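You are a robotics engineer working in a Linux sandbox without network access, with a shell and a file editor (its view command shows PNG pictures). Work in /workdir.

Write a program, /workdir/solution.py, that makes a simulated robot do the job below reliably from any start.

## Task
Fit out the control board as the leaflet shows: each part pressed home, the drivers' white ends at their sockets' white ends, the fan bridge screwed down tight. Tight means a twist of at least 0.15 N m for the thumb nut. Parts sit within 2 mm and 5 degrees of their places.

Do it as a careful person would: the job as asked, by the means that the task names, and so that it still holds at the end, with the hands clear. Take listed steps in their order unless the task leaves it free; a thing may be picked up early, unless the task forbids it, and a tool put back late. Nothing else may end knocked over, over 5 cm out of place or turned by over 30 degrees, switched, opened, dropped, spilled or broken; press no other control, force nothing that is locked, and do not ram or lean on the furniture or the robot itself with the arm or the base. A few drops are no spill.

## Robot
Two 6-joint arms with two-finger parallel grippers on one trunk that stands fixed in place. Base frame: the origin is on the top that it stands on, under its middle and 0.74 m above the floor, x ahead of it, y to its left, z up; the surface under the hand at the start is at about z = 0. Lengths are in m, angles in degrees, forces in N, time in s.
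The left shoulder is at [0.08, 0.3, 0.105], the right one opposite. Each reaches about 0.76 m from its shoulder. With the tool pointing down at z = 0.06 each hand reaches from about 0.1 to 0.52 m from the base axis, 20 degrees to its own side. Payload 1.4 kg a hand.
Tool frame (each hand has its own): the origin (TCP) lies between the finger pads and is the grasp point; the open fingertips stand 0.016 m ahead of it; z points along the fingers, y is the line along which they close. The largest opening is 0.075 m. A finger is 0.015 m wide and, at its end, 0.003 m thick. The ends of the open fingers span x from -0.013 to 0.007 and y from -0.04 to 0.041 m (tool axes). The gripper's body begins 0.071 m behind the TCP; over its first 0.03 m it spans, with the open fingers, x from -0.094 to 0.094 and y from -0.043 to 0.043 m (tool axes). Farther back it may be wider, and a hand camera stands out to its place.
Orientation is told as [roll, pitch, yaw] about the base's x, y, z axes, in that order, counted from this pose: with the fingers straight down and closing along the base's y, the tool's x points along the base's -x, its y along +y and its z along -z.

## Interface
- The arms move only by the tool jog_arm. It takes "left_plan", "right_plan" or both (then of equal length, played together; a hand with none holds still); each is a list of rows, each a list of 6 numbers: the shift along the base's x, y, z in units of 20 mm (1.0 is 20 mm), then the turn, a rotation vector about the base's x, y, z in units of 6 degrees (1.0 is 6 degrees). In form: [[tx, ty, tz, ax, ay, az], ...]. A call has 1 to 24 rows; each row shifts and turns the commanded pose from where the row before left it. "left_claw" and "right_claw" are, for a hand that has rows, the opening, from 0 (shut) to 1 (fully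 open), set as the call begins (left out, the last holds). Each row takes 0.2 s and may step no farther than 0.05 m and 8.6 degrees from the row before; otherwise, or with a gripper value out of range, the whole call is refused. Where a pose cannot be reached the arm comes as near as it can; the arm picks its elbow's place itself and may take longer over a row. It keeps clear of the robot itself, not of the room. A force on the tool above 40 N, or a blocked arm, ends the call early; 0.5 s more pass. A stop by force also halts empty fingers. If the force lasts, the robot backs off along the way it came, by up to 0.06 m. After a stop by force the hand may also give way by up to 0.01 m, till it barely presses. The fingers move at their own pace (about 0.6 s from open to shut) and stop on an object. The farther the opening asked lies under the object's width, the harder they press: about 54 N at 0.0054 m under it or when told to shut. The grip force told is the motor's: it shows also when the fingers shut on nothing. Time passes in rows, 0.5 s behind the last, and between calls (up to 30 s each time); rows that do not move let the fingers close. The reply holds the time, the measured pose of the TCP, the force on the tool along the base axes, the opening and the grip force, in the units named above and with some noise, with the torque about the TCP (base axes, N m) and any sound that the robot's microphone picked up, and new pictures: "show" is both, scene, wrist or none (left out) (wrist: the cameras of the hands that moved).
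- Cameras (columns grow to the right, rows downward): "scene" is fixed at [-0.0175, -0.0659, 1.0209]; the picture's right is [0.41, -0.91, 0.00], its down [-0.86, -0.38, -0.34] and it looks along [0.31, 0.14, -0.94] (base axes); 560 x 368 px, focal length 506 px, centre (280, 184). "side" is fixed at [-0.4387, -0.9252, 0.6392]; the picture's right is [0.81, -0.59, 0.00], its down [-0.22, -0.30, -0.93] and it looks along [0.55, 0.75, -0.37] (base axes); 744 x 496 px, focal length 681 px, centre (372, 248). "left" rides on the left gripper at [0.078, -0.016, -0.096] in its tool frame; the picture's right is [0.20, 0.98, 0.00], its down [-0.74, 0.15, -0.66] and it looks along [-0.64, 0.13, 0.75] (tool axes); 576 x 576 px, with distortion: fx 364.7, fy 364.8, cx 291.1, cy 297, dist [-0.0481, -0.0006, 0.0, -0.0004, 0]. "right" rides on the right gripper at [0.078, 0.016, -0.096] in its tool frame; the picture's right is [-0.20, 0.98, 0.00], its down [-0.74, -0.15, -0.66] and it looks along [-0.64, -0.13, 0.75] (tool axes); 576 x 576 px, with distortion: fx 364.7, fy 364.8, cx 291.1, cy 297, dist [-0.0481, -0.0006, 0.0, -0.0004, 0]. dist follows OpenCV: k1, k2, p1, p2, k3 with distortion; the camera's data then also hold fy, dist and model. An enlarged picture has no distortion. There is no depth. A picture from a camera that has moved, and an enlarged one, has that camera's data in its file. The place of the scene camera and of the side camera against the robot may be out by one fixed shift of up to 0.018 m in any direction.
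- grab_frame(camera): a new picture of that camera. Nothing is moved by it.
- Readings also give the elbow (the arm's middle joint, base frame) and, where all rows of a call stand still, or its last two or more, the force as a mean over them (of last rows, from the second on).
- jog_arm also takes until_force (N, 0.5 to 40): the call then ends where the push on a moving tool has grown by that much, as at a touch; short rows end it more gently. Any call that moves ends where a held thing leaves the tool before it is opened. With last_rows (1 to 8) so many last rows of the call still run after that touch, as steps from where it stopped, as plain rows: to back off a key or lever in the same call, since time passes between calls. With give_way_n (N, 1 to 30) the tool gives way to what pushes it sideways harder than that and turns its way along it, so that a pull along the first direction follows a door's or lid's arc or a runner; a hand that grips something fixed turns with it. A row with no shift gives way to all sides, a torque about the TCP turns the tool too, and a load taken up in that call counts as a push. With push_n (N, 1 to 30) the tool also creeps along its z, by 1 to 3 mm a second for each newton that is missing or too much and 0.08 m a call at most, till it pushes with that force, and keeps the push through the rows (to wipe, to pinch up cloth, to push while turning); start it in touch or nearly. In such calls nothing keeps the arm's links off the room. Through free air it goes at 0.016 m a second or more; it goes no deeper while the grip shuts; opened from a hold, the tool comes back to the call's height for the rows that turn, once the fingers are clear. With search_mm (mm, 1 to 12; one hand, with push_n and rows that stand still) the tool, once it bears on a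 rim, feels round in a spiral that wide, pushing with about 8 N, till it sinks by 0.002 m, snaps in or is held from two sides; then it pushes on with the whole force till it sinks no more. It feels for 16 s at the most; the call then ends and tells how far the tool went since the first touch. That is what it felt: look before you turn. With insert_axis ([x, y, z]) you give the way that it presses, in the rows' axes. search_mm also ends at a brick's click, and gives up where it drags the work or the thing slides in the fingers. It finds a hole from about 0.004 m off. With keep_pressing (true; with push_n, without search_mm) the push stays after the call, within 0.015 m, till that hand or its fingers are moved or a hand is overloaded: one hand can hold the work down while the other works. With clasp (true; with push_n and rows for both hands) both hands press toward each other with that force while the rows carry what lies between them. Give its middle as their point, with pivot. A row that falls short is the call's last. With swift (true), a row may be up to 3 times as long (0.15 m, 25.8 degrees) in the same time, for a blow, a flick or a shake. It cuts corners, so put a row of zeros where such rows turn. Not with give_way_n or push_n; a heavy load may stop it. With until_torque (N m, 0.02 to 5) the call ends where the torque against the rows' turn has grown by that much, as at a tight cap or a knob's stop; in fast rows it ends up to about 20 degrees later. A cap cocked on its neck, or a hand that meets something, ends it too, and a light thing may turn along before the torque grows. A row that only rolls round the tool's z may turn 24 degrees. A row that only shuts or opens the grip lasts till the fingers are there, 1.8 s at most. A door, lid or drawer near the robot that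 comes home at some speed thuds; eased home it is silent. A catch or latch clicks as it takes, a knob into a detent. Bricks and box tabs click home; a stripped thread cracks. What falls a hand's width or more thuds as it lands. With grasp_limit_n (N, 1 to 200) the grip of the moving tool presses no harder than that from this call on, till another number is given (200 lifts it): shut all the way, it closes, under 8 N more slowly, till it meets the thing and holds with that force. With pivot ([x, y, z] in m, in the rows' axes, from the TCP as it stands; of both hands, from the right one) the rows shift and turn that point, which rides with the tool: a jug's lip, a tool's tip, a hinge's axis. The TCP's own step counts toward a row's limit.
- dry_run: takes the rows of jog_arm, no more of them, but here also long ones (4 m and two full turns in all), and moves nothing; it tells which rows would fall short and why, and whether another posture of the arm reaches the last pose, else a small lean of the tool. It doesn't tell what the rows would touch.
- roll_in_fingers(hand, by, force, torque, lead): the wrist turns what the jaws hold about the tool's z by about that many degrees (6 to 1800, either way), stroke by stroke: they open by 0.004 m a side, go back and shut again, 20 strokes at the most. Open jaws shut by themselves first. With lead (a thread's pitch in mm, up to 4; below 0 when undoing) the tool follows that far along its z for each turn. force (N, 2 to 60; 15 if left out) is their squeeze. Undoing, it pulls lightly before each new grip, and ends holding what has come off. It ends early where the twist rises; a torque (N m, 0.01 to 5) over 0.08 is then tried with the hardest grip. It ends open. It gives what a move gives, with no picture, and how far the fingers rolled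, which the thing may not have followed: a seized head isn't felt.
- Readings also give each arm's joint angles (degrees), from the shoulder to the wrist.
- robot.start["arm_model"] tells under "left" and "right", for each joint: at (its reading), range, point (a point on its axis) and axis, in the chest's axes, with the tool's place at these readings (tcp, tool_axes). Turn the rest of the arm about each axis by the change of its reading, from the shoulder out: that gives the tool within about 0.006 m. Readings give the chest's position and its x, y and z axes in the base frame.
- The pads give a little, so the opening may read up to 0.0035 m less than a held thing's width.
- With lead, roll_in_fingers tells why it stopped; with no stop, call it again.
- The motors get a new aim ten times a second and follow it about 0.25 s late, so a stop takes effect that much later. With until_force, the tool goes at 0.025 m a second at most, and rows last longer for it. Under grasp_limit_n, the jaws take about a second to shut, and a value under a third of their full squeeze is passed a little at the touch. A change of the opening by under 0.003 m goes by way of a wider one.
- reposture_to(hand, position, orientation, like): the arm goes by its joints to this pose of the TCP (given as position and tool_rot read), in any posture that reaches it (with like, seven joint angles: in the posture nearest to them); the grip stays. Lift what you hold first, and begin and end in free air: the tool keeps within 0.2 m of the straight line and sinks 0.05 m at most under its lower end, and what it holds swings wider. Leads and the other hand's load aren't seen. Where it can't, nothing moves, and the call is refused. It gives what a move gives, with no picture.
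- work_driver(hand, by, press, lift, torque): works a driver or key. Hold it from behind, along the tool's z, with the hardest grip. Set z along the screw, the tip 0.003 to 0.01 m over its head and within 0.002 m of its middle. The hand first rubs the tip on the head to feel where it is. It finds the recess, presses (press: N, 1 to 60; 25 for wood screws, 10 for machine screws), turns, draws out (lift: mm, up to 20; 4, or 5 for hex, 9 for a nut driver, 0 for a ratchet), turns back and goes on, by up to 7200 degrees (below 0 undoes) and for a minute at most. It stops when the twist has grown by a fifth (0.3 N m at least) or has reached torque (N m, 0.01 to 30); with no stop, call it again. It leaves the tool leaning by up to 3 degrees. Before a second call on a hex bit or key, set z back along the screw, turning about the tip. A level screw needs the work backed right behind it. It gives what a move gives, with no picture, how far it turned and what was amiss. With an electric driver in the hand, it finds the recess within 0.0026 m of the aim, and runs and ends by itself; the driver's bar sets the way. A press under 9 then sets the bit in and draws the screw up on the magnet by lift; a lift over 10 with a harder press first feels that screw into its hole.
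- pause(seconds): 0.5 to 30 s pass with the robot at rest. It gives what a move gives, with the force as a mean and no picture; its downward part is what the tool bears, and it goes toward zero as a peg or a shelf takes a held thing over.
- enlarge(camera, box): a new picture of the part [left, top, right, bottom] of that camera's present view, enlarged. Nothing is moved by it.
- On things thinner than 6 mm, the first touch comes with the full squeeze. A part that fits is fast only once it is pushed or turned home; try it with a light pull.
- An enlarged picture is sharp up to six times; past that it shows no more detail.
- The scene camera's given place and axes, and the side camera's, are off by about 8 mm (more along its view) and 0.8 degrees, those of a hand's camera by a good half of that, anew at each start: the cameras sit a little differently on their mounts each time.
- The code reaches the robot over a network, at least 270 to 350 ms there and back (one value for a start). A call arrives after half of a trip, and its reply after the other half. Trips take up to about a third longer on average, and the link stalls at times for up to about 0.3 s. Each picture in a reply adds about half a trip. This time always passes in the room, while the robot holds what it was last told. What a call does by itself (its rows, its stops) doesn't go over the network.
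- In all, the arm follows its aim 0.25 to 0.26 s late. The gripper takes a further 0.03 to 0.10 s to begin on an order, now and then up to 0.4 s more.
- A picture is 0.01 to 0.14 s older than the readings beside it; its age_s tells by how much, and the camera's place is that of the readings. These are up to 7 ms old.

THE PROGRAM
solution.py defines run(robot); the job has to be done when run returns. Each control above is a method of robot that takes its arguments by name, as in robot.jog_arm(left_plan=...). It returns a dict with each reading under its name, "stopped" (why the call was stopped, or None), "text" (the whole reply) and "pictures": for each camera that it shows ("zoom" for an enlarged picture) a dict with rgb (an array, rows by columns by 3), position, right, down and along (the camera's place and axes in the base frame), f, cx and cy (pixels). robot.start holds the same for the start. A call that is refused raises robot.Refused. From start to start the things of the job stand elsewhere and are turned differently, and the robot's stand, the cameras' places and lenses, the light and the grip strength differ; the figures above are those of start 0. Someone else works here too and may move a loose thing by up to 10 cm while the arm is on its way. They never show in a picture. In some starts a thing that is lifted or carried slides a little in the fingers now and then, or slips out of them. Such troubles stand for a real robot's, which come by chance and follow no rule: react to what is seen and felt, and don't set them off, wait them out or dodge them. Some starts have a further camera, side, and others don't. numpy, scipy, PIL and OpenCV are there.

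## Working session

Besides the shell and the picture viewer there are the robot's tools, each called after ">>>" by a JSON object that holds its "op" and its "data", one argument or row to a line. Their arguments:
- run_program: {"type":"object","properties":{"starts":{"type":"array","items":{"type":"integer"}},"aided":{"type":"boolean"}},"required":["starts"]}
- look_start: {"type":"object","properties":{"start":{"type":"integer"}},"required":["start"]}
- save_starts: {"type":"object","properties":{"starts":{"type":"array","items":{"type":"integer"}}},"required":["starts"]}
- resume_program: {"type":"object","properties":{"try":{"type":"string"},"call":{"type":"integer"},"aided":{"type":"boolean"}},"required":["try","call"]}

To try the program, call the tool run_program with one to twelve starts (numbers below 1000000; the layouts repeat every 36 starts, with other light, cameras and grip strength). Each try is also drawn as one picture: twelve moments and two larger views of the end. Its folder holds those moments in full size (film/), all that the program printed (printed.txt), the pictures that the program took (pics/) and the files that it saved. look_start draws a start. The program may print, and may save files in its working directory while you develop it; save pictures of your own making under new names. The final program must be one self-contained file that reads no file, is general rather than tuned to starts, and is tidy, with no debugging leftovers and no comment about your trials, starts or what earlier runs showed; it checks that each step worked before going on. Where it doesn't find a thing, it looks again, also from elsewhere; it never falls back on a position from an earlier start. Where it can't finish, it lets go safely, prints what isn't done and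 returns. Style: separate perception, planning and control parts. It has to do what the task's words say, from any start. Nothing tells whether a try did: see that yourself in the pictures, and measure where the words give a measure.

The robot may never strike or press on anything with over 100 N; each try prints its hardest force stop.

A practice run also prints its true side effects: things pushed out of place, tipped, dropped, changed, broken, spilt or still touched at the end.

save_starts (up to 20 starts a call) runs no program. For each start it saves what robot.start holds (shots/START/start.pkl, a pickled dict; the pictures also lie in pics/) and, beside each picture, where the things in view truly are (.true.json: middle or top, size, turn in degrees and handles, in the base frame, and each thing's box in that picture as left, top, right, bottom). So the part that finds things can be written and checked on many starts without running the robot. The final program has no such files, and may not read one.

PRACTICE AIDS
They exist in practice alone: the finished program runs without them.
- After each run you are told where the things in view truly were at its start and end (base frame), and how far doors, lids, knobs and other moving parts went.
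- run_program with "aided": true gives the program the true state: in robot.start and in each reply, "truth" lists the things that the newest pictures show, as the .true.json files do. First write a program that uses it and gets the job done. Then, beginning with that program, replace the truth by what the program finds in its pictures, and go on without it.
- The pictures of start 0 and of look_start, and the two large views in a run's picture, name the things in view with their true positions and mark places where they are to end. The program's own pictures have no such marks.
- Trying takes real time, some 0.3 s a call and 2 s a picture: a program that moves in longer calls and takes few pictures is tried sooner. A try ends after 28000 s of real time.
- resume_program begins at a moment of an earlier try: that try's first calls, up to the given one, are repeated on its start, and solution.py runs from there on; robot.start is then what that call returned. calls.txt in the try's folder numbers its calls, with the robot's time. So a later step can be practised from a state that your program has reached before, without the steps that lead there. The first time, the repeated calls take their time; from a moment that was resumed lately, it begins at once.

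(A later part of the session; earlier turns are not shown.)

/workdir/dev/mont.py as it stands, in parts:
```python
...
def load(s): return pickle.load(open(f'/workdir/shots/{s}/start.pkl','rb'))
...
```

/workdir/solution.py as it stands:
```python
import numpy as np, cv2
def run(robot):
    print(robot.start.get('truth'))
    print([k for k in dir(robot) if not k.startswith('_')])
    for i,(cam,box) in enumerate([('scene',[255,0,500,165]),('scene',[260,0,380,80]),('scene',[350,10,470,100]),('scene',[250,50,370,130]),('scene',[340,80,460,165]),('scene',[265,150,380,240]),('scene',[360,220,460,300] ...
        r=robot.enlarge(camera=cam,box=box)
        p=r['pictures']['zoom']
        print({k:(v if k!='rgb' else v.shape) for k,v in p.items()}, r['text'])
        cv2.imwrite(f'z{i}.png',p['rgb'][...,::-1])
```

```bash
cd /workdir; ls -R runs | head -60; head -c 5000 runs/003_start0/printed.txt; cat runs/003_start0/calls.txt; cat > dev/tile.py <<'E'
import cv2,sys,numpy as np
# tile.py out cols scale files...
out=sys.argv[1]; c=int(sys.argv[2]); sc=float(sys.argv[3]); fs=sys.argv[4:]
ims=[cv2.imread(f) for f in fs]
ims=[cv2.resize(i,None,fx=sc,fy=sc,interpolation=cv2.INTER_CUBIC if sc>1 else cv2.INTER_AREA) for i in ims]
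h=max(i.shape[0] for i in ims); w=max(i.shape[1] for i in ims)
r=(len(ims)+c-1)//c
m=np.zeros((r*h,c*w,3),np.uint8)
for k,i in enumerate(ims):
    cv2.putText(i,fs[k].split('/')[-1][:-4],(3,14),0,0.5,(0,255,255),1)
    m[k//c*h:k//c*h+i.shape[0],k%c*w:k%c*w+i.shape[1]]=i
cv2.imwrite(out,m)
E
```

```text
runs:
003_start0

runs/003_start0:
calls.txt
film
film.png
pics
printed.txt
solution.py
z0.png
z1.png
z2.png
z3.png
z4.png
z5.png
z6.png
z7.png
z8.png
z9.png

runs/003_start0/film:
00_0s.png
01_0s.png
02_0s.png
03_0s.png
04_0s.png
05_0s.png
06_5s.png
07_5s.png
08_5s.png
09_5s.png
10_5s.png
11_5s.png

runs/003_start0/pics:
000_left.json
000_left.png
000_right.json
000_right.png
000_scene.json
000_scene.png
000_side.json
000_side.png
001_zoom.json
001_zoom.png
002_zoom.json
002_zoom.png
003_zoom.json
003_zoom.png
004_zoom.json
004_zoom.png
005_zoom.json
005_zoom.png
006_zoom.json
006_zoom.png
007_zoom.json
007_zoom.png
008_zoom.json
008_zoom.png
[{'name': 'fan bridge', 'centre': [0.453, 0.127, 0.008], 'size': [0.172, 0.044, 0.015], 'yaw': 101.0, 'tilt': 0, 'foot_top_z': [0.0, 0.015]}, {'name': 'stepper driver', 'centre': [0.291, 0.238, 0.017], 'size': [0.015, 0.02, 0.023], 'yaw': 28.0, 'tilt': 0, 'foot_top_z': [0.005, 0.028]}, {'name': 'stepper driver', 'centre': [0.267, 0.121, 0.012], 'size': [0.015, 0.02, 0.023], 'yaw': -52.0, 'tilt': 0, 'foot_top_z': [0.0, 0.023]}, {'name': 'stepper driver', 'centre': [0.182, 0.246, 0.012], 'size': [0.015, 0.02, 0.023], 'yaw': 24.0, 'tilt': 0, 'foot_top_z': [0.0, 0.023]}, {'name': 'stepper driver', 'centre': [0.338, 0.126, 0.012], 'size': [0.015, 0.02, 0.023], 'yaw': -175.0, 'tilt': 0, 'foot_top_z': [0.0, 0.023]}, {'name': 'terminal plug', 'centre': [0.501, -0.259, 0.012], 'size': [0.017, 0.012, 0.023], 'yaw': 7.0, 'tilt': 0, 'foot_top_z':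 [0.0, 0.023]}, {'name': 'terminal plug', 'centre': [0.445, -0.151, 0.012], 'size': [0.017, 0.012, 0.023], 'yaw': -171.0, 'tilt': 0, 'foot_top_z': [0.0, 0.023]}, {'name': 'blade fuse', 'centre': [0.474, -0.299, 0.002], 'size': [0.019, 0.005, 0.019], 'yaw': -112.0, 'tilt': 87, 'foot_top_z': [-0.001, 0.005]}, {'name': 'blade fuse', 'centre': [0.459, -0.068, 0.002], 'size': [0.019, 0.005, 0.019], 'yaw': 24.0, 'tilt': 87, 'foot_top_z': [-0.001, 0.005]}, {'name': 'plug-in relay', 'centre': [0.376, -0.153, 0.017], 'size': [0.023, 0.015, 0.034], 'yaw': -44.0, 'tilt': 0, 'foot_top_z': [0.0, 0.034]}, {'name': 'thumb nut', 'centre': [0.123, -0.168, 0.011], 'size': [0.023, 0.023, 0.022], 'yaw': 16.0, 'tilt': 0, 'foot_top_z': [0.0, 0.022]}, {'name': 'thumb nut', 'centre': [0.465, -0.009, 0.011], 'size': [0.023, 0.023, 0.022], 'yaw': 38.0, 'tilt': 0, 'foot_top_z': [0.0, 0.022]}, {'name': 'parts stand', 'centre': [0.29, -0.23, 0.008], 'size': [0.14, 0.096, 0.016], 'yaw': -90.0, 'tilt': 0, 'foot_top_z': [0.0, 0.016]}, {'name': 'antistatic pad', 'centre': [0.286, 0.222, 0.003], 'size': [0.124, 0.096, 0.005], 'yaw': -87.0, 'tilt': 0, 'foot_top_z': [0.0, 0.005]}, {'name': 'magnifying glass', 'centre': [0.57, 0.33, 0.009], 'size': [0.19, 0.083, 0.018], 'yaw': 176.0, 'tilt': 0, 'foot_top_z': [0.0, 0.018], 'handles': [[0.618, 0.327, 0.009]]}, {'name': 'turntable platter', 'centre': [0.408, 0.465, 0.018], 'size': [0.134, 0.134, 0.036], 'yaw': 20.0, 'tilt': 0, 'foot_top_z': [0.0, 0.036]}]
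['Refused', 'start']
{'position': array([-0.0175, -0.0659,  1.0209]), 'right': array([ 0.4056, -0.914 ,  0.    ]), 'down': array([-0.8603, -0.3818, -0.3379]), 'along': array([ 0.3088,  0.1371, -0.9412]), 'f': 1127.5, 'cx': 62.5, 'cy': 410.4, 'age_s': 0.022, 'rgb': (368, 560, 3)} 2.23 times; it has an f, cx and cy of its own
{'position': array([-0.0175, -0.0659,  1.0209]), 'right': array([ 0.4056, -0.914 ,  0.    ]), 'down': array([-0.8603, -0.3818, -0.3379]), 'along': array([ 0.3088,  0.1371, -0.9412]), 'f': 2325.5, 'cx': 96.0, 'cy': 846.4, 'age_s': 0.034, 'rgb': (368, 560, 3)} 4.60 times; it has an f, cx and cy of its own
{'position': array([-0.0175, -0.0659,  1.0209]), 'right': array([ 0.4056, -0.914 ,  0.    ]), 'down': array([-0.8603, -0.3818, -0.3379]), 'along': array([ 0.3088,  0.1371, -0.9412]), 'f': 2067.1, 'cx': -251.6, 'cy': 711.5, 'age_s': 0.022, 'rgb': (368, 560, 3)} 4.09 times; it has an f, cx and cy of its own
{'position': array([-0.0175, -0.0659,  1.0209]), 'right': array([ 0.4056, -0.914 ,  0.    ]), 'down': array([-0.8603, -0.3818, -0.3379]), 'along': array([ 0.3088,  0.1371, -0.9412]), 'f': 2325.5, 'cx': 142.0, 'cy': 616.4, 'age_s': 0.046, 'rgb': (368, 560, 3)} 4.60 times; it has an f, cx and cy of its own
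{'position': array([-0.0175, -0.0659,  1.0209]), 'right': array([ 0.4056, -0.914 ,  0.    ]), 'down': array([-0.8603, -0.3818, -0.3379]), 'along': array([ 0.3088,  0.1371, -0.9412]), 'f': 2188.7, 'cx': -239.5, 'cy': 450.3, 'age_s': 0.037, 'rgb': (368, 560, 3)} 4.33 times; it has an f, cx and cy of its own
{'position': array([-0.0175, -0.0659,  1.0209]), 'right': array([ 0.4056, -0.914 ,  0.    ]), 'down': array([-0.8603, -0.3818, -0.3379]), 'along': array([ 0.3088,  0.1371, -0.9412]), 'f': 2067.1, 'cx': 106.2, 'cy': 139.0, 'age_s': 0.016, 'rgb': (368, 560, 3)} 4.09 times; it has an f, cx and cy of its own
{'position': array([-0.0175, -0.0659,  1.0209]), 'right': array([ 0.4056, -0.914 ,  0.    ]), 'down': array([-0.8603, -0.3818, -0.3379]), 'along': array([ 0.3088,  0.1371, -0.9412]), 'f': 2325.5, 'cx': -318.0, 'cy': -165.6, 'age_s': 0.024, 'rgb': (368, 560, 3)} 4.60 times; it has an f, cx and cy of its own
{'position': array([-0.0175, -0.0659,  1.0209]), 'right': array([ 0.4056, -0.914 ,  0.    ]), 'down': array([-0.8603, -0.3818, -0.3379]), 'along': array([ 0.3088,  0.1371, -0.9412]), 'f': 3145.6, 'cx': 248.9, 'cy': 488.9, 'age_s': 0.025, 'rgb': (368, 560, 3)} 6.22 times; it has an f, cx and cy of its own
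{'position': array([-0.4387, -0.9252,  0.6392]), 'right': array([ 0.8075, -0.5899,  0.    ]), 'down': array([-0.2203, -0.3015, -0.9277]), 'along': array([ 0.5472,  0.7491, -0.3734]), 'f': 30721 0.2 s enlarge
2 0.7 s enlarge
3 1.2 s enlarge
4 1.7 s enlarge
5 2.2 s enlarge
6 2.7 s enlarge
7 3.3 s enlarge
8 3.8 s enlarge
9 4.3 s enlarge
10 4.8 s enlarge
```

```bash
cd /workdir; python3 dev/tile.py tmp/a.png 2 1.6 runs/003_start0/z{0,1,2,3,4,5}.png;  python3 dev/tile.py tmp/b.png 2 1.2 runs/003_start0/z{6,7,8,9}.png
```

```text
(no output)
```

View /workdir/tmp/a.png

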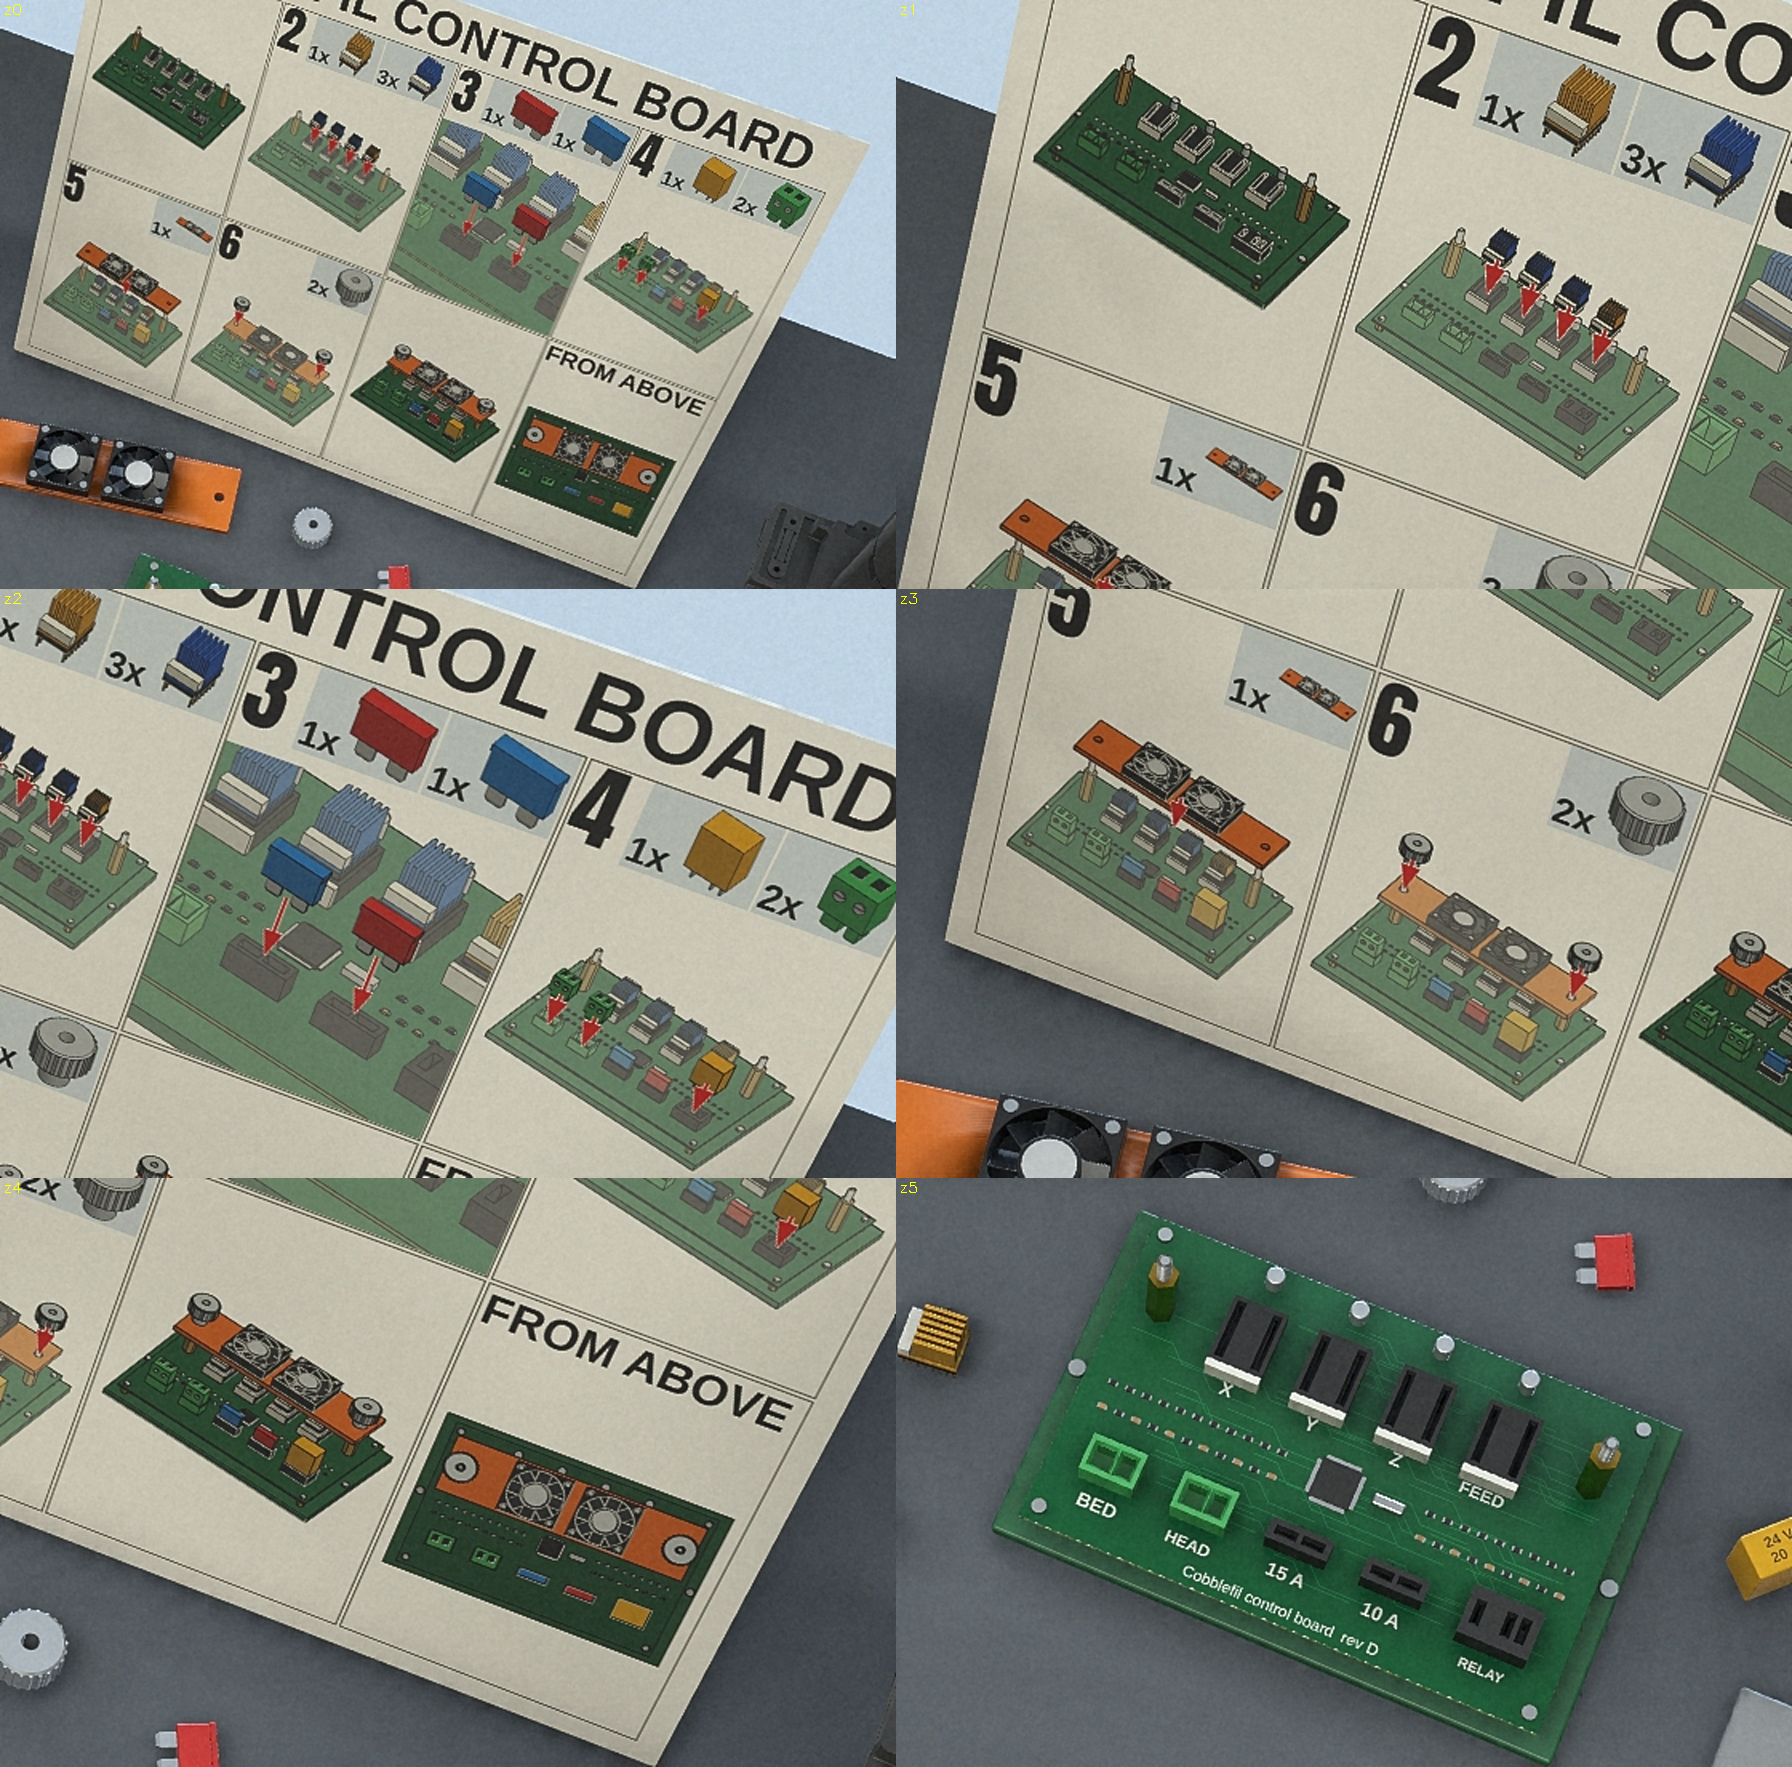

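View /workdir/tmp/b.png

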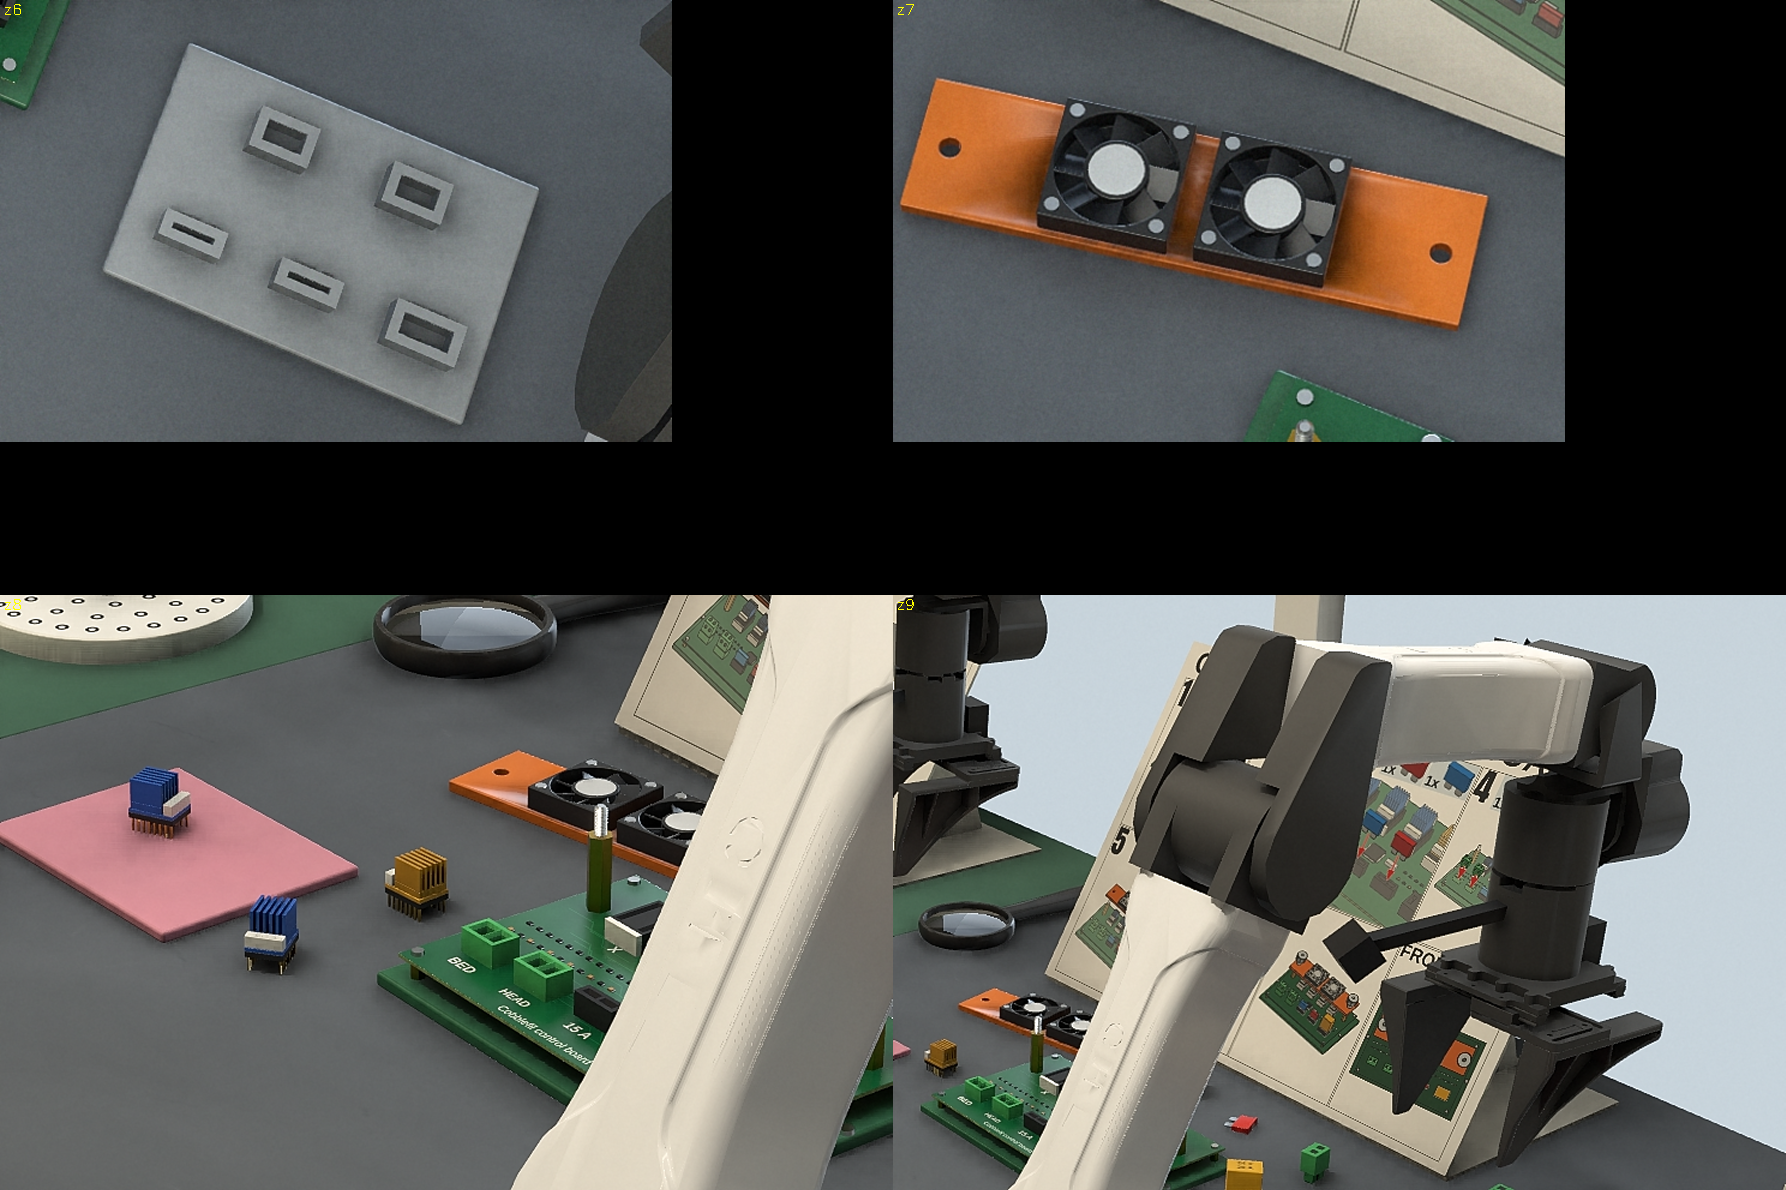

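View /workdir/runs/003_start0/film.png

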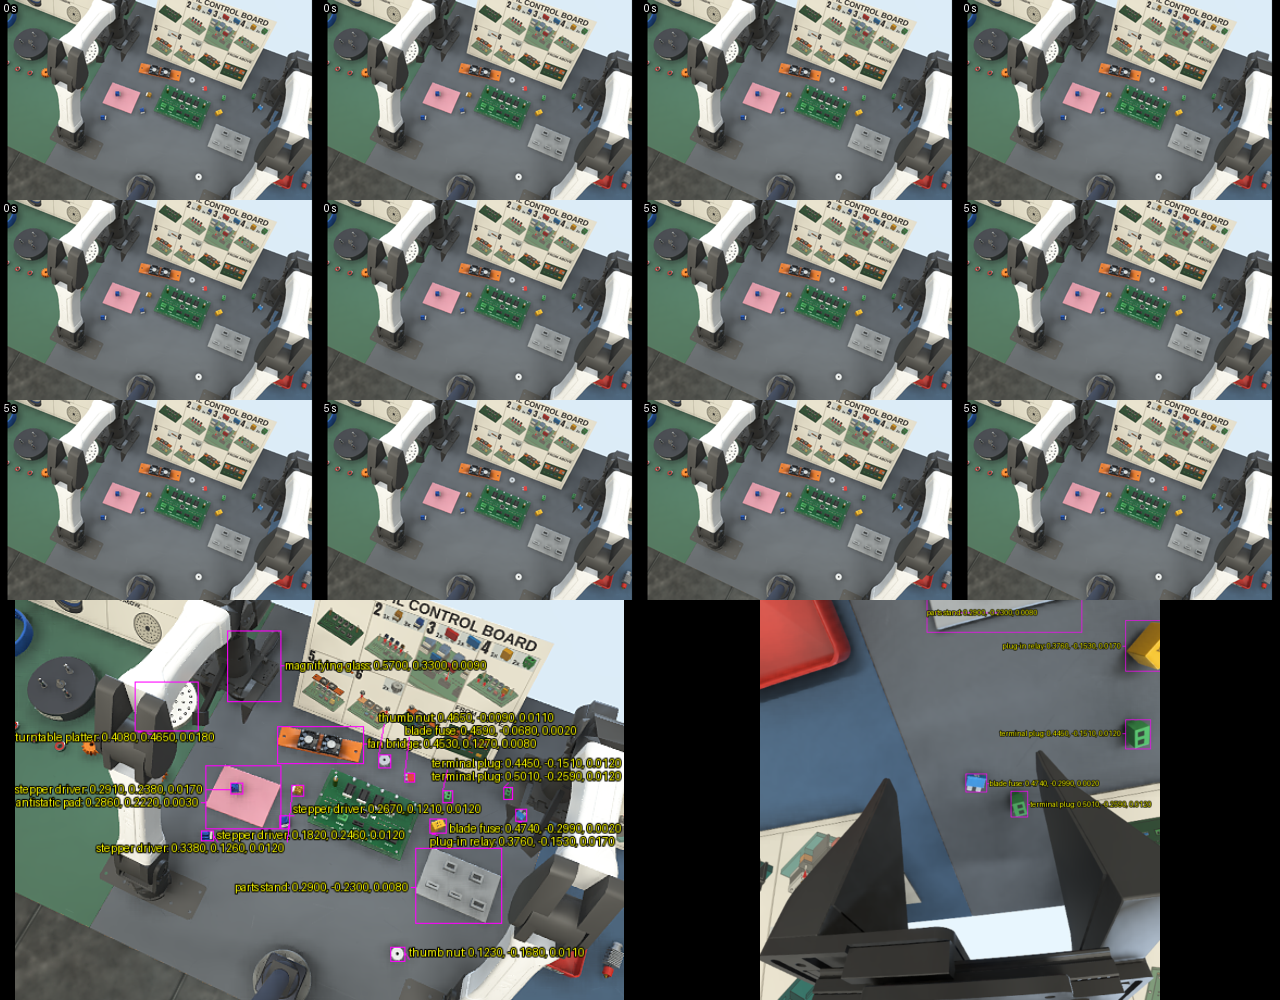

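```bash
cd /workdir; cat > dev/truth.py <<'E'
import json,glob,numpy as np
def things(s):
    out=[]
    for f in glob.glob(f'/workdir/shots/{s}/pics/*.true.json'):
        for t in json.load(open(f))['things']:
            if not any(o['name']==t['name'] and o['centre']==t['centre'] for o in out): out.append(t)
    return out
if __name__=='__main__':
    import collections
    allt=collections.defaultdict(list)
    for s in range(36):
        T=things(s)
        c=collections.Counter(t['name'] for t in T)
        print(s, sum(c[k] for k in ['stepper driver','terminal plug','blade fuse','plug-in relay','thumb nut','fan bridge']), [(t['name'][:9],t['centre'],t['yaw'],t['tilt'],t['foot_top_z']) for t in T if t['name'] in ('stepper driver','terminal plug','plug-in relay','thumb nut','fan bridge','blade fuse') and (t['tilt'] not in ((0,) if t['name']!='blade fuse' else (87,)) or t['foot_top_z'][0]>0.001 and t['name']!='stepper driver')])
        for t in T: allt[t['name']].append(t['centre']+[t['yaw'],t['tilt']])
    for k,v in allt.items():
        v=np.array(v); print(k,len(v),v.min(0),v.max(0))
    im=np.full((800,1400,3),255,np.uint8)
    import cv2
    col={'stepper driver':(255,0,0),'terminal plug':(0,160,0),'blade fuse':(0,0,255),'plug-in relay':(0,200,255),'thumb nut':(100,100,100),'fan bridge':(0,100,255),'parts stand':(0,0,0),'antistatic pad':(255,0,255)}
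    P=lambda x,y:(int(700-y*1300),int(780-x*1300))
    for k in col:
        for v in allt[k]:
            cv2.circle(im,P(*v[:2]),5,col[k],-1)
            if k=='fan bridge':
                d=np.array([np.cos(np.radians(v[3])),np.sin(np.radians(v[3]))])*0.086
                cv2.line(im,P(*(np.array(v[:2])+d)),P(*(np.array(v[:2])-d)),col[k],1)
    for x in np.arange(0,0.61,0.1): cv2.line(im,P(x,-.5),P(x,.5),(200,200,200)); cv2.putText(im,f'{x:.1f}',P(x,.52),0,.5,(0,0,0))
    for y in np.arange(-.5,0.51,0.1): cv2.line(im,P(0,y),P(.6,y),(200,200,200)); cv2.putText(im,f'{y:.1f}',P(0,y),0,.5,(0,0,0))
    cv2.circle(im,P(.06,.3),20,(0,0,0));cv2.circle(im,P(.06,-.3),20,(0,0,0))
    cv2.imwrite('/workdir/tmp/a.png',im)
E
python3 dev/truth.py
```

```text
0 12 []
1 12 []
2 12 []
3 12 [('stepper d', [0.377, 0.235, 0.008], -9.0, 93, [-0.001, 0.016]), ('blade fus', [0.403, -0.234, 0.005], 101.0, 102, [0.0, 0.009]), ('plug-in r', [0.252, -0.229, 0.011], 20.0, 90, [0.0, 0.023])]
4 12 []
5 12 [('stepper d', [0.218, 0.098, 0.012], 9.0, 180, [0.0, 0.023]), ('stepper d', [0.301, 0.276, 0.008], -134.0, 93, [-0.001, 0.016])]
6 12 [('stepper d', [0.279, 0.286, 0.008], 80.0, 93, [-0.001, 0.016]), ('blade fus', [0.221, -0.124, 0.007], -14.0, 87, [0.004, 0.01])]
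7 12 [('plug-in r', [0.192, -0.126, 0.008], 180.0, 90, [0.0, 0.015])]
8 12 [('stepper d', [0.364, 0.246, 0.014], -113.0, 18, [0.0, 0.028])]
9 12 [('stepper d', [0.306, 0.123, 0.008], -96.0, 93, [-0.001, 0.016])]
10 12 [('stepper d', [0.37, 0.18, 0.008], 134.0, 93, [-0.001, 0.016]), ('terminal ', [0.253, 0.023, 0.006], 61.0, 90, [0.0, 0.012]), ('terminal ', [0.275, -0.083, 0.009], 122.0, 90, [0.0, 0.017])]
11 12 [('blade fus', [0.254, -0.184, 0.007], -68.0, 87, [0.004, 0.01])]
12 12 []
13 12 [('terminal ', [0.26, 0.064, 0.009], 160.0, 90, [0.0, 0.017])]
14 12 [('stepper d', [0.226, 0.211, 0.008], -130.0, 93, [-0.001, 0.016]), ('terminal ', [0.267, -0.055, 0.009], -178.0, 90, [0.0, 0.017])]
15 12 []
16 12 [('stepper d', [0.2, 0.001, 0.008], -93.0, 93, [-0.001, 0.016])]
17 12 [('stepper d', [0.185, 0.111, 0.008], 27.0, 93, [-0.001, 0.016])]
18 12 [('stepper d', [0.309, 0.255, 0.014], -119.0, 18, [0.0, 0.028]), ('terminal ', [0.445, -0.041, 0.009], 174.0, 90, [0.0, 0.017])]
19 12 []
20 12 [('stepper d', [0.21, 0.205, 0.008], 56.0, 93, [-0.001, 0.016])]
21 12 [('terminal ', [0.35, -0.307, 0.011], -69.0, 90, [0.005, 0.017]), ('blade fus', [0.312, 0.119, 0.01], -105.0, 180, [0.0, 0.019])]
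22 12 []
23 12 [('terminal ', [0.419, -0.34, 0.006], 55.0, 90, [0.0, 0.012])]
24 12 [('stepper d', [0.139, 0.239, 0.012], -106.0, 180, [0.0, 0.023])]
25 12 []
26 12 []
27 12 [('stepper d', [0.224, 0.119, 0.012], -18.0, 180, [0.0, 0.023]), ('stepper d', [0.308, 0.137, 0.012], 179.0, 180, [0.0, 0.023])]
28 12 [('blade fus', [0.288, 0.088, 0.007], 47.0, 118, [0.0, 0.013])]
29 12 []
30 12 [('stepper d', [0.227, 0.138, 0.008], 51.0, 93, [-0.001, 0.016]), ('plug-in r', [0.487, -0.274, 0.011], -138.0, 90, [0.0, 0.023])]
31 12 [('stepper d', [0.309, 0.202, 0.008], -167.0, 93, [-0.001, 0.016])]
32 12 [('terminal ', [0.247, -0.032, 0.006], 109.0, 90, [0.0, 0.012]), ('blade fus', [0.327, -0.205, 0.007], 32.0, 87, [0.004, 0.01])]
33 12 []
34 12 []
35 12 [('plug-in r', [0.13, -0.063, 0.012], 170.0, 94, [0.0, 0.024])]
fan bridge 36 [ 3.12e-01  1.18e-01  8.00e-03 -1.78e+02  0.00e+00] [5.55e-01 3.03e-01 8.00e-03 1.01e+02 0.00e+00]
stepper driver 144 [ 7.20e-02 -5.40e-02  8.00e-03 -1.78e+02  0.00e+00] [4.77e-01 3.51e-01 1.80e-02 1.79e+02 1.80e+02]
terminal plug 72 [ 1.03e-01 -3.57e-01  6.00e-03 -1.78e+02  0.00e+00] [5.22e-01 6.40e-02 1.20e-02 1.74e+02 9.00e+01]
blade fuse 72 [ 1.00e-01 -3.41e-01  2.00e-03 -1.61e+02  8.70e+01] [5.47e-01 1.19e-01 1.00e-02 1.79e+02 1.80e+02]
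plug-in relay 36 [ 1.22e-01 -3.38e-01  8.00e-03 -1.63e+02  0.00e+00] [4.87e-01 3.90e-02 1.70e-02 1.80e+02 9.40e+01]
thumb nut 72 [ 8.10e-02 -3.55e-01  1.10e-02 -1.73e+02  0.00e+00] [5.10e-01 1.44e-01 1.10e-02 1.74e+02 0.00e+00]
parts stand 33 [ 2.40e-01 -2.59e-01  8.00e-03 -9.40e+01  0.00e+00] [ 4.17e-01 -2.21e-01  8.00e-03 -7.40e+01  0.00e+00]
antistatic pad 24 [ 1.93e-01  1.68e-01  3.00e-03 -1.09e+02  0.00e+00] [ 3.18e-01  2.52e-01  3.00e-03 -6.50e+01  0.00e+00]
magnifying glass 36 [5.20e-01 3.30e-01 9.00e-03 1.76e+02 0.00e+00] [5.70e-01 3.30e-01 9.00e-03 1.76e+02 0.00e+00]
turntable platter 36 [3.58e-01 4.65e-01 1.80e-02 2.00e+01 0.00e+00] [4.08e-01 4.65e-01 1.80e-02 2.00e+01 0.00e+00]
scrap tray 2 [ 2.75e-01 -4.20e-01  1.40e-02 -9.00e+01  0.00e+00] [ 2.75e-01 -4.20e-01  1.40e-02 -9.00e+01  0.00e+00]
planet gear 13 [ 2.58e-01  4.01e-01  7.00e-03 -2.40e+01  0.00e+00] [ 2.58e-01  4.01e-01  7.00e-03 -2.40e+01  0.00e+00]
```

View /workdir/tmp/a.png

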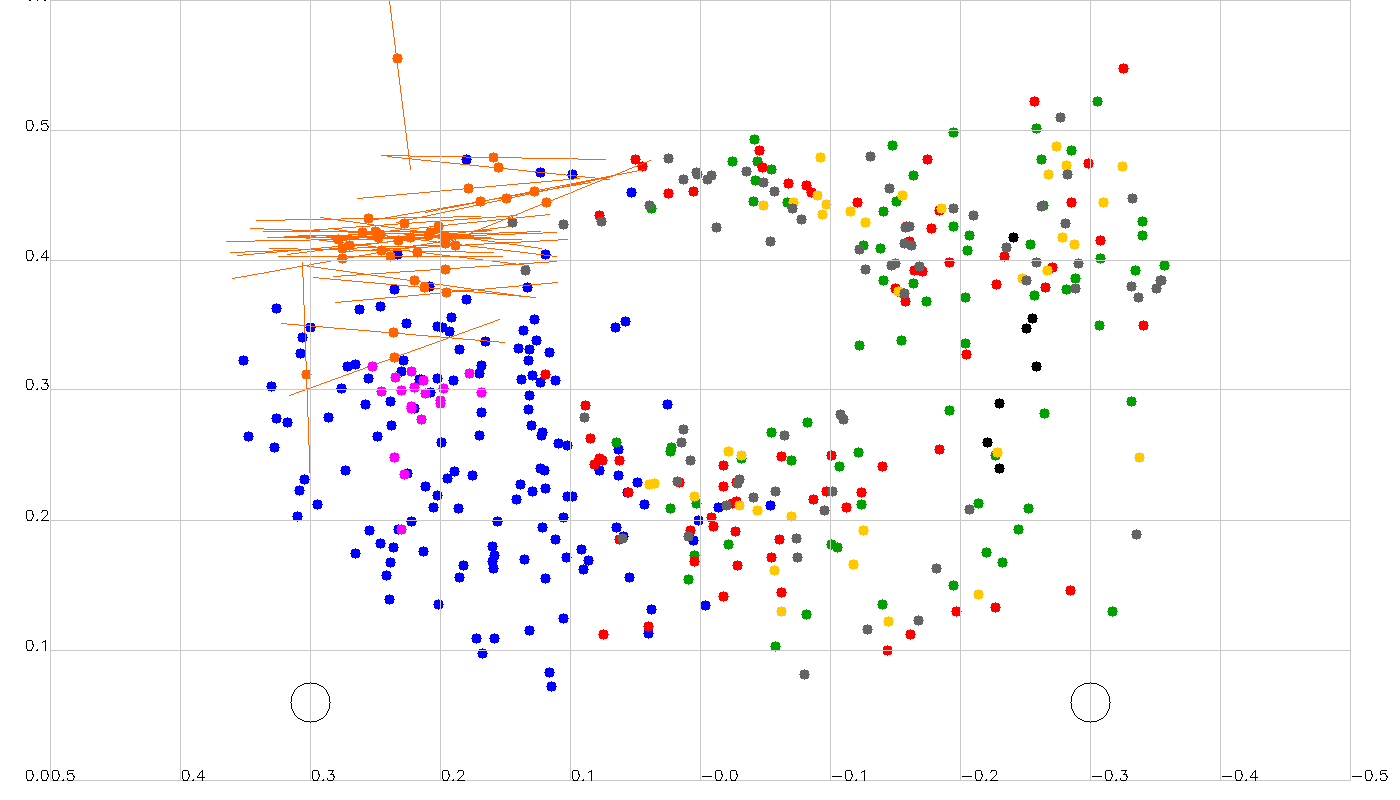

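View /workdir/tmp/m2.png

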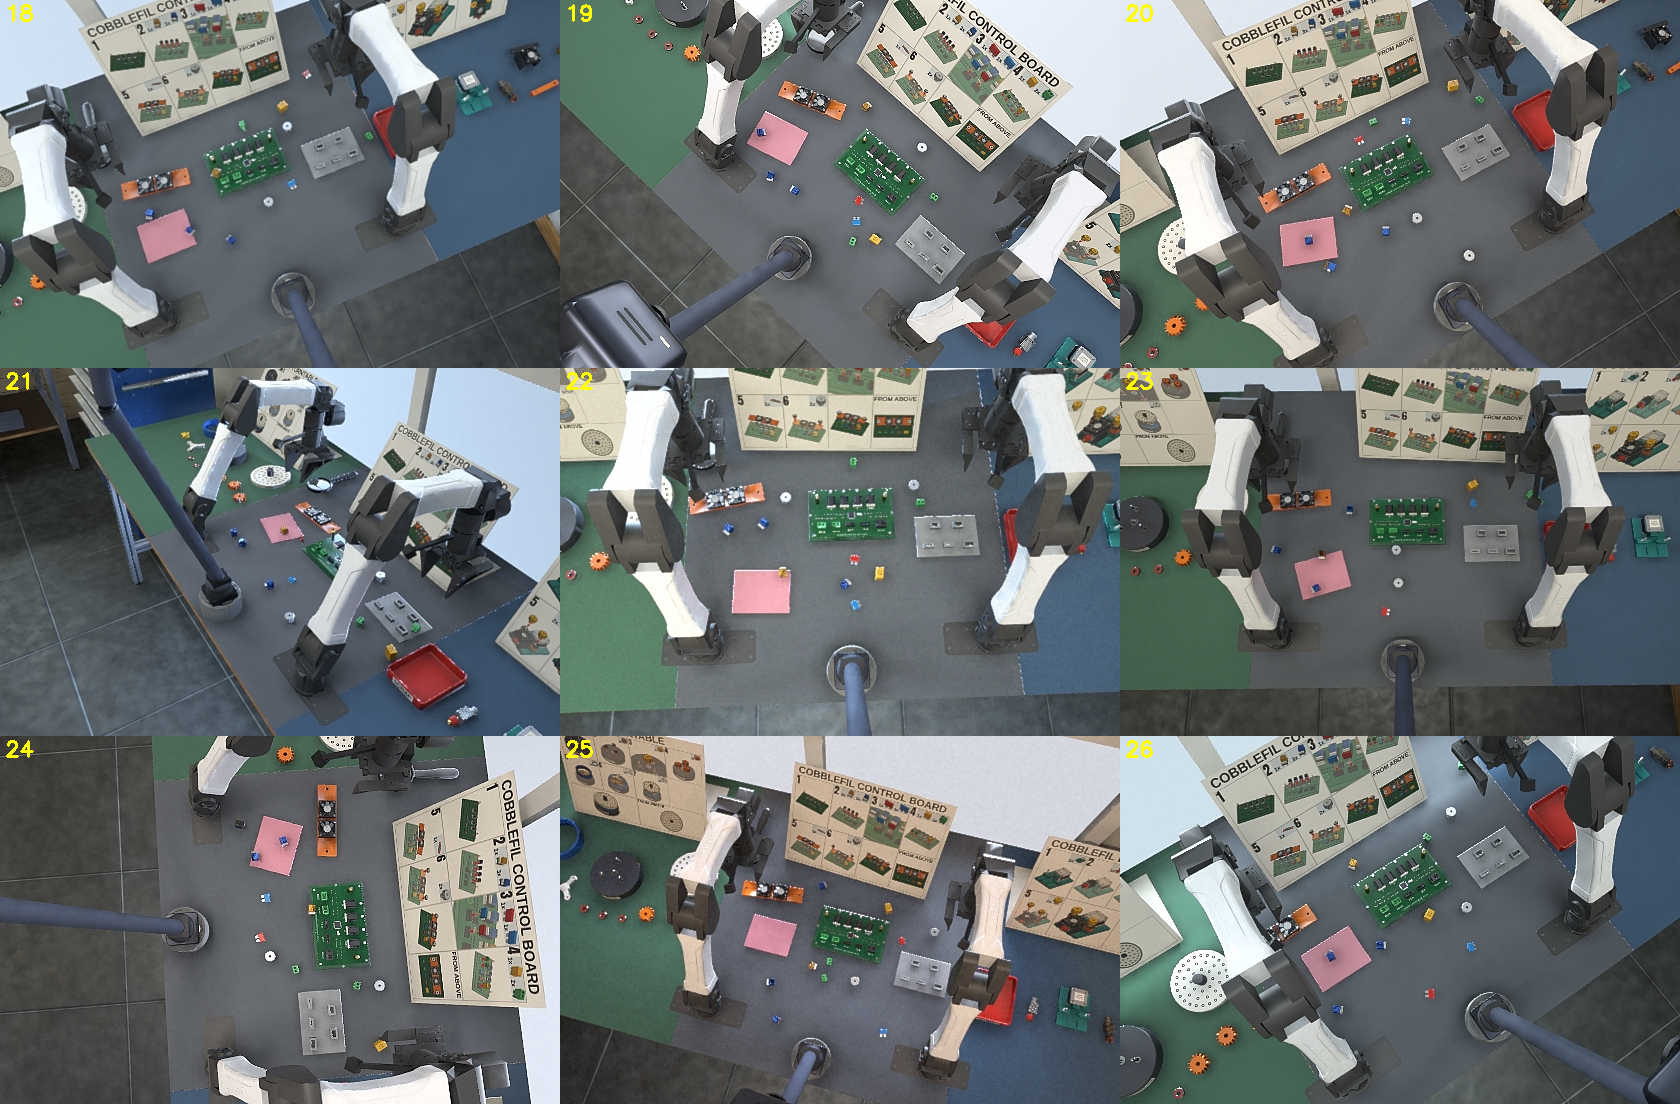

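```bash
cd /workdir; cat > dev/probe_lib.py <<'E'
import numpy as np, cv2, pickle, time, os
from scipy.spatial.transform import Rotation as Rot
R0=np.diag([-1.,1,-1])
def Rof(rpy): return Rot.from_euler('xyz',rpy,degrees=True).as_matrix()@R0
class P:
    def __init__(s,robot):
        s.r=robot; s.last=robot.start; s.log=[('start',{},robot.start)]; s.n=0
        s.cmd={h:(np.array(robot.start[h+'_position']),Rof(robot.start[h+'_tool_rot'])) for h in('left','right')}
    def call(s,name,**k):
        t=time.time(); r=getattr(s.r,name)(**k); s.log.append((name,k,r))
        if 'left_position' in r: s.last=r
        r['wall']=time.time()-t
        return r
    def pose(s,h): return np.array(s.last[h+'_position']),Rof(s.last[h+'_tool_rot'])
    def rel(s,h,d,rv=(0,0,0),n=None,still=0,**k):
        d=np.array(d,float); rv=np.array(rv,float)
        if n is None: n=int(max(1,np.ceil(np.linalg.norm(d)/0.03),np.ceil(np.linalg.norm(rv)/8)))
        row=list(d/n/0.02)+list(rv/n/6)
        rows=[row]*n+[[0.]*6]*still
        while rows:
            r=s.call('jog_arm',**{h+'_plan':rows[:24]},**k); rows=rows[24:]
        p,R=s.cmd[h]; s.cmd[h]=(p+d,Rot.from_rotvec(rv,degrees=True).as_matrix()@R)
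        return r
    def goto(s,h,p,R,**k):
        p0,R0_=s.cmd[h]
        return s.rel(h,np.array(p)-p0,Rot.from_matrix(R@R0_.T).as_rotvec(degrees=True),**k)
    def show(s,h,tag=''):
        p,R=s.pose(h); pc,Rc=s.cmd[h]; l=s.last
        print(tag,'t',l['clock'],'p',p,'err',np.round((p-pc)*1000,1),np.round(Rot.from_matrix(R@Rc.T).as_rotvec(degrees=True),1),'F',l[h+'_contact_force'],'gap',l[h+'_finger_gap'],l['stopped'],'wall %.1f'%l.get('wall',0))
    def pic(s,cam,name,box=None):
        r=s.call('grab_frame',camera=cam) if box is None else s.call('enlarge',camera=cam,box=[int(b) for b in box])
        p=list(r['pictures'].values())[0]; p['name']=name; p['cam']=cam; p['state']={k:v for k,v in s.last.items() if k not in('pictures','text')}
        cv2.imwrite(name+'.png',p['rgb'][...,::-1]); return p
    def zoom(s,cam,name,X,half,pic):
        v=np.array(X)-pic['position']; x,y,z=[v@pic[k] for k in('right','down','along')]
        u,w=pic['cx']+pic['f']*x/z,pic['cy']+pic['f']*y/z; hh=half/z*pic['f']
        H,W=pic['rgb'].shape[:2]
        u=np.clip(u,hh,W-hh); w=np.clip(w,hh,H-hh)
        return s.pic(cam,name,[u-hh,w-hh,u+hh,w+hh])
    def save(s): pickle.dump(s.log,open('log.pkl','wb'))
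E
cat > dev/mk.sh <<'E'
#!/bin/bash
cat /workdir/dev/probe_lib.py $1 > /workdir/solution.py
E
chmod +x dev/mk.sh
cat > dev/p1.py <<'E'
def run(robot):
    print(os.getcwd(), os.cpu_count(), os.path.exists('/workdir/dev'))
    s=P(robot); h='right'
    s.goto(h,[0.33,-0.03,0.10],R0); s.show(h,'above'); print(s.last['text'])
    s.rel(h,[0,0,0],n=2); s.show(h,'still')
    p=s.pic(h,'a0')
    for ax in range(3):
        for k in range(6):
            d=np.zeros(3); d[ax]=0.001; s.rel(h,d); s.show(h,f'+{ax}')
        for k in range(6):
            d=np.zeros(3); d[ax]=-0.001; s.rel(h,d); s.show(h,f'-{ax}')
    p=s.pic(h,'a1')
    s.rel(h,[0,0,0],n=1,right_claw=0.2); s.show(h)
    p=s.pic(h,'a2')
    s.rel(h,[0,0,0],n=1,right_claw=0.0); s.show(h)
    p=s.pic(h,'a3')
    p=s.pic(h,'a4',[200,150,400,350])
    s.pic('scene','s0')
    s.pic('side','s1')
    s.pic('side','s2',[380,200,520,330])
    for e in s.log: print(e[0],round(e[2].get('wall',0),2),end='; ')
    s.save()
E
dev/mk.sh dev/p1.py
```

```text
(no output)
```

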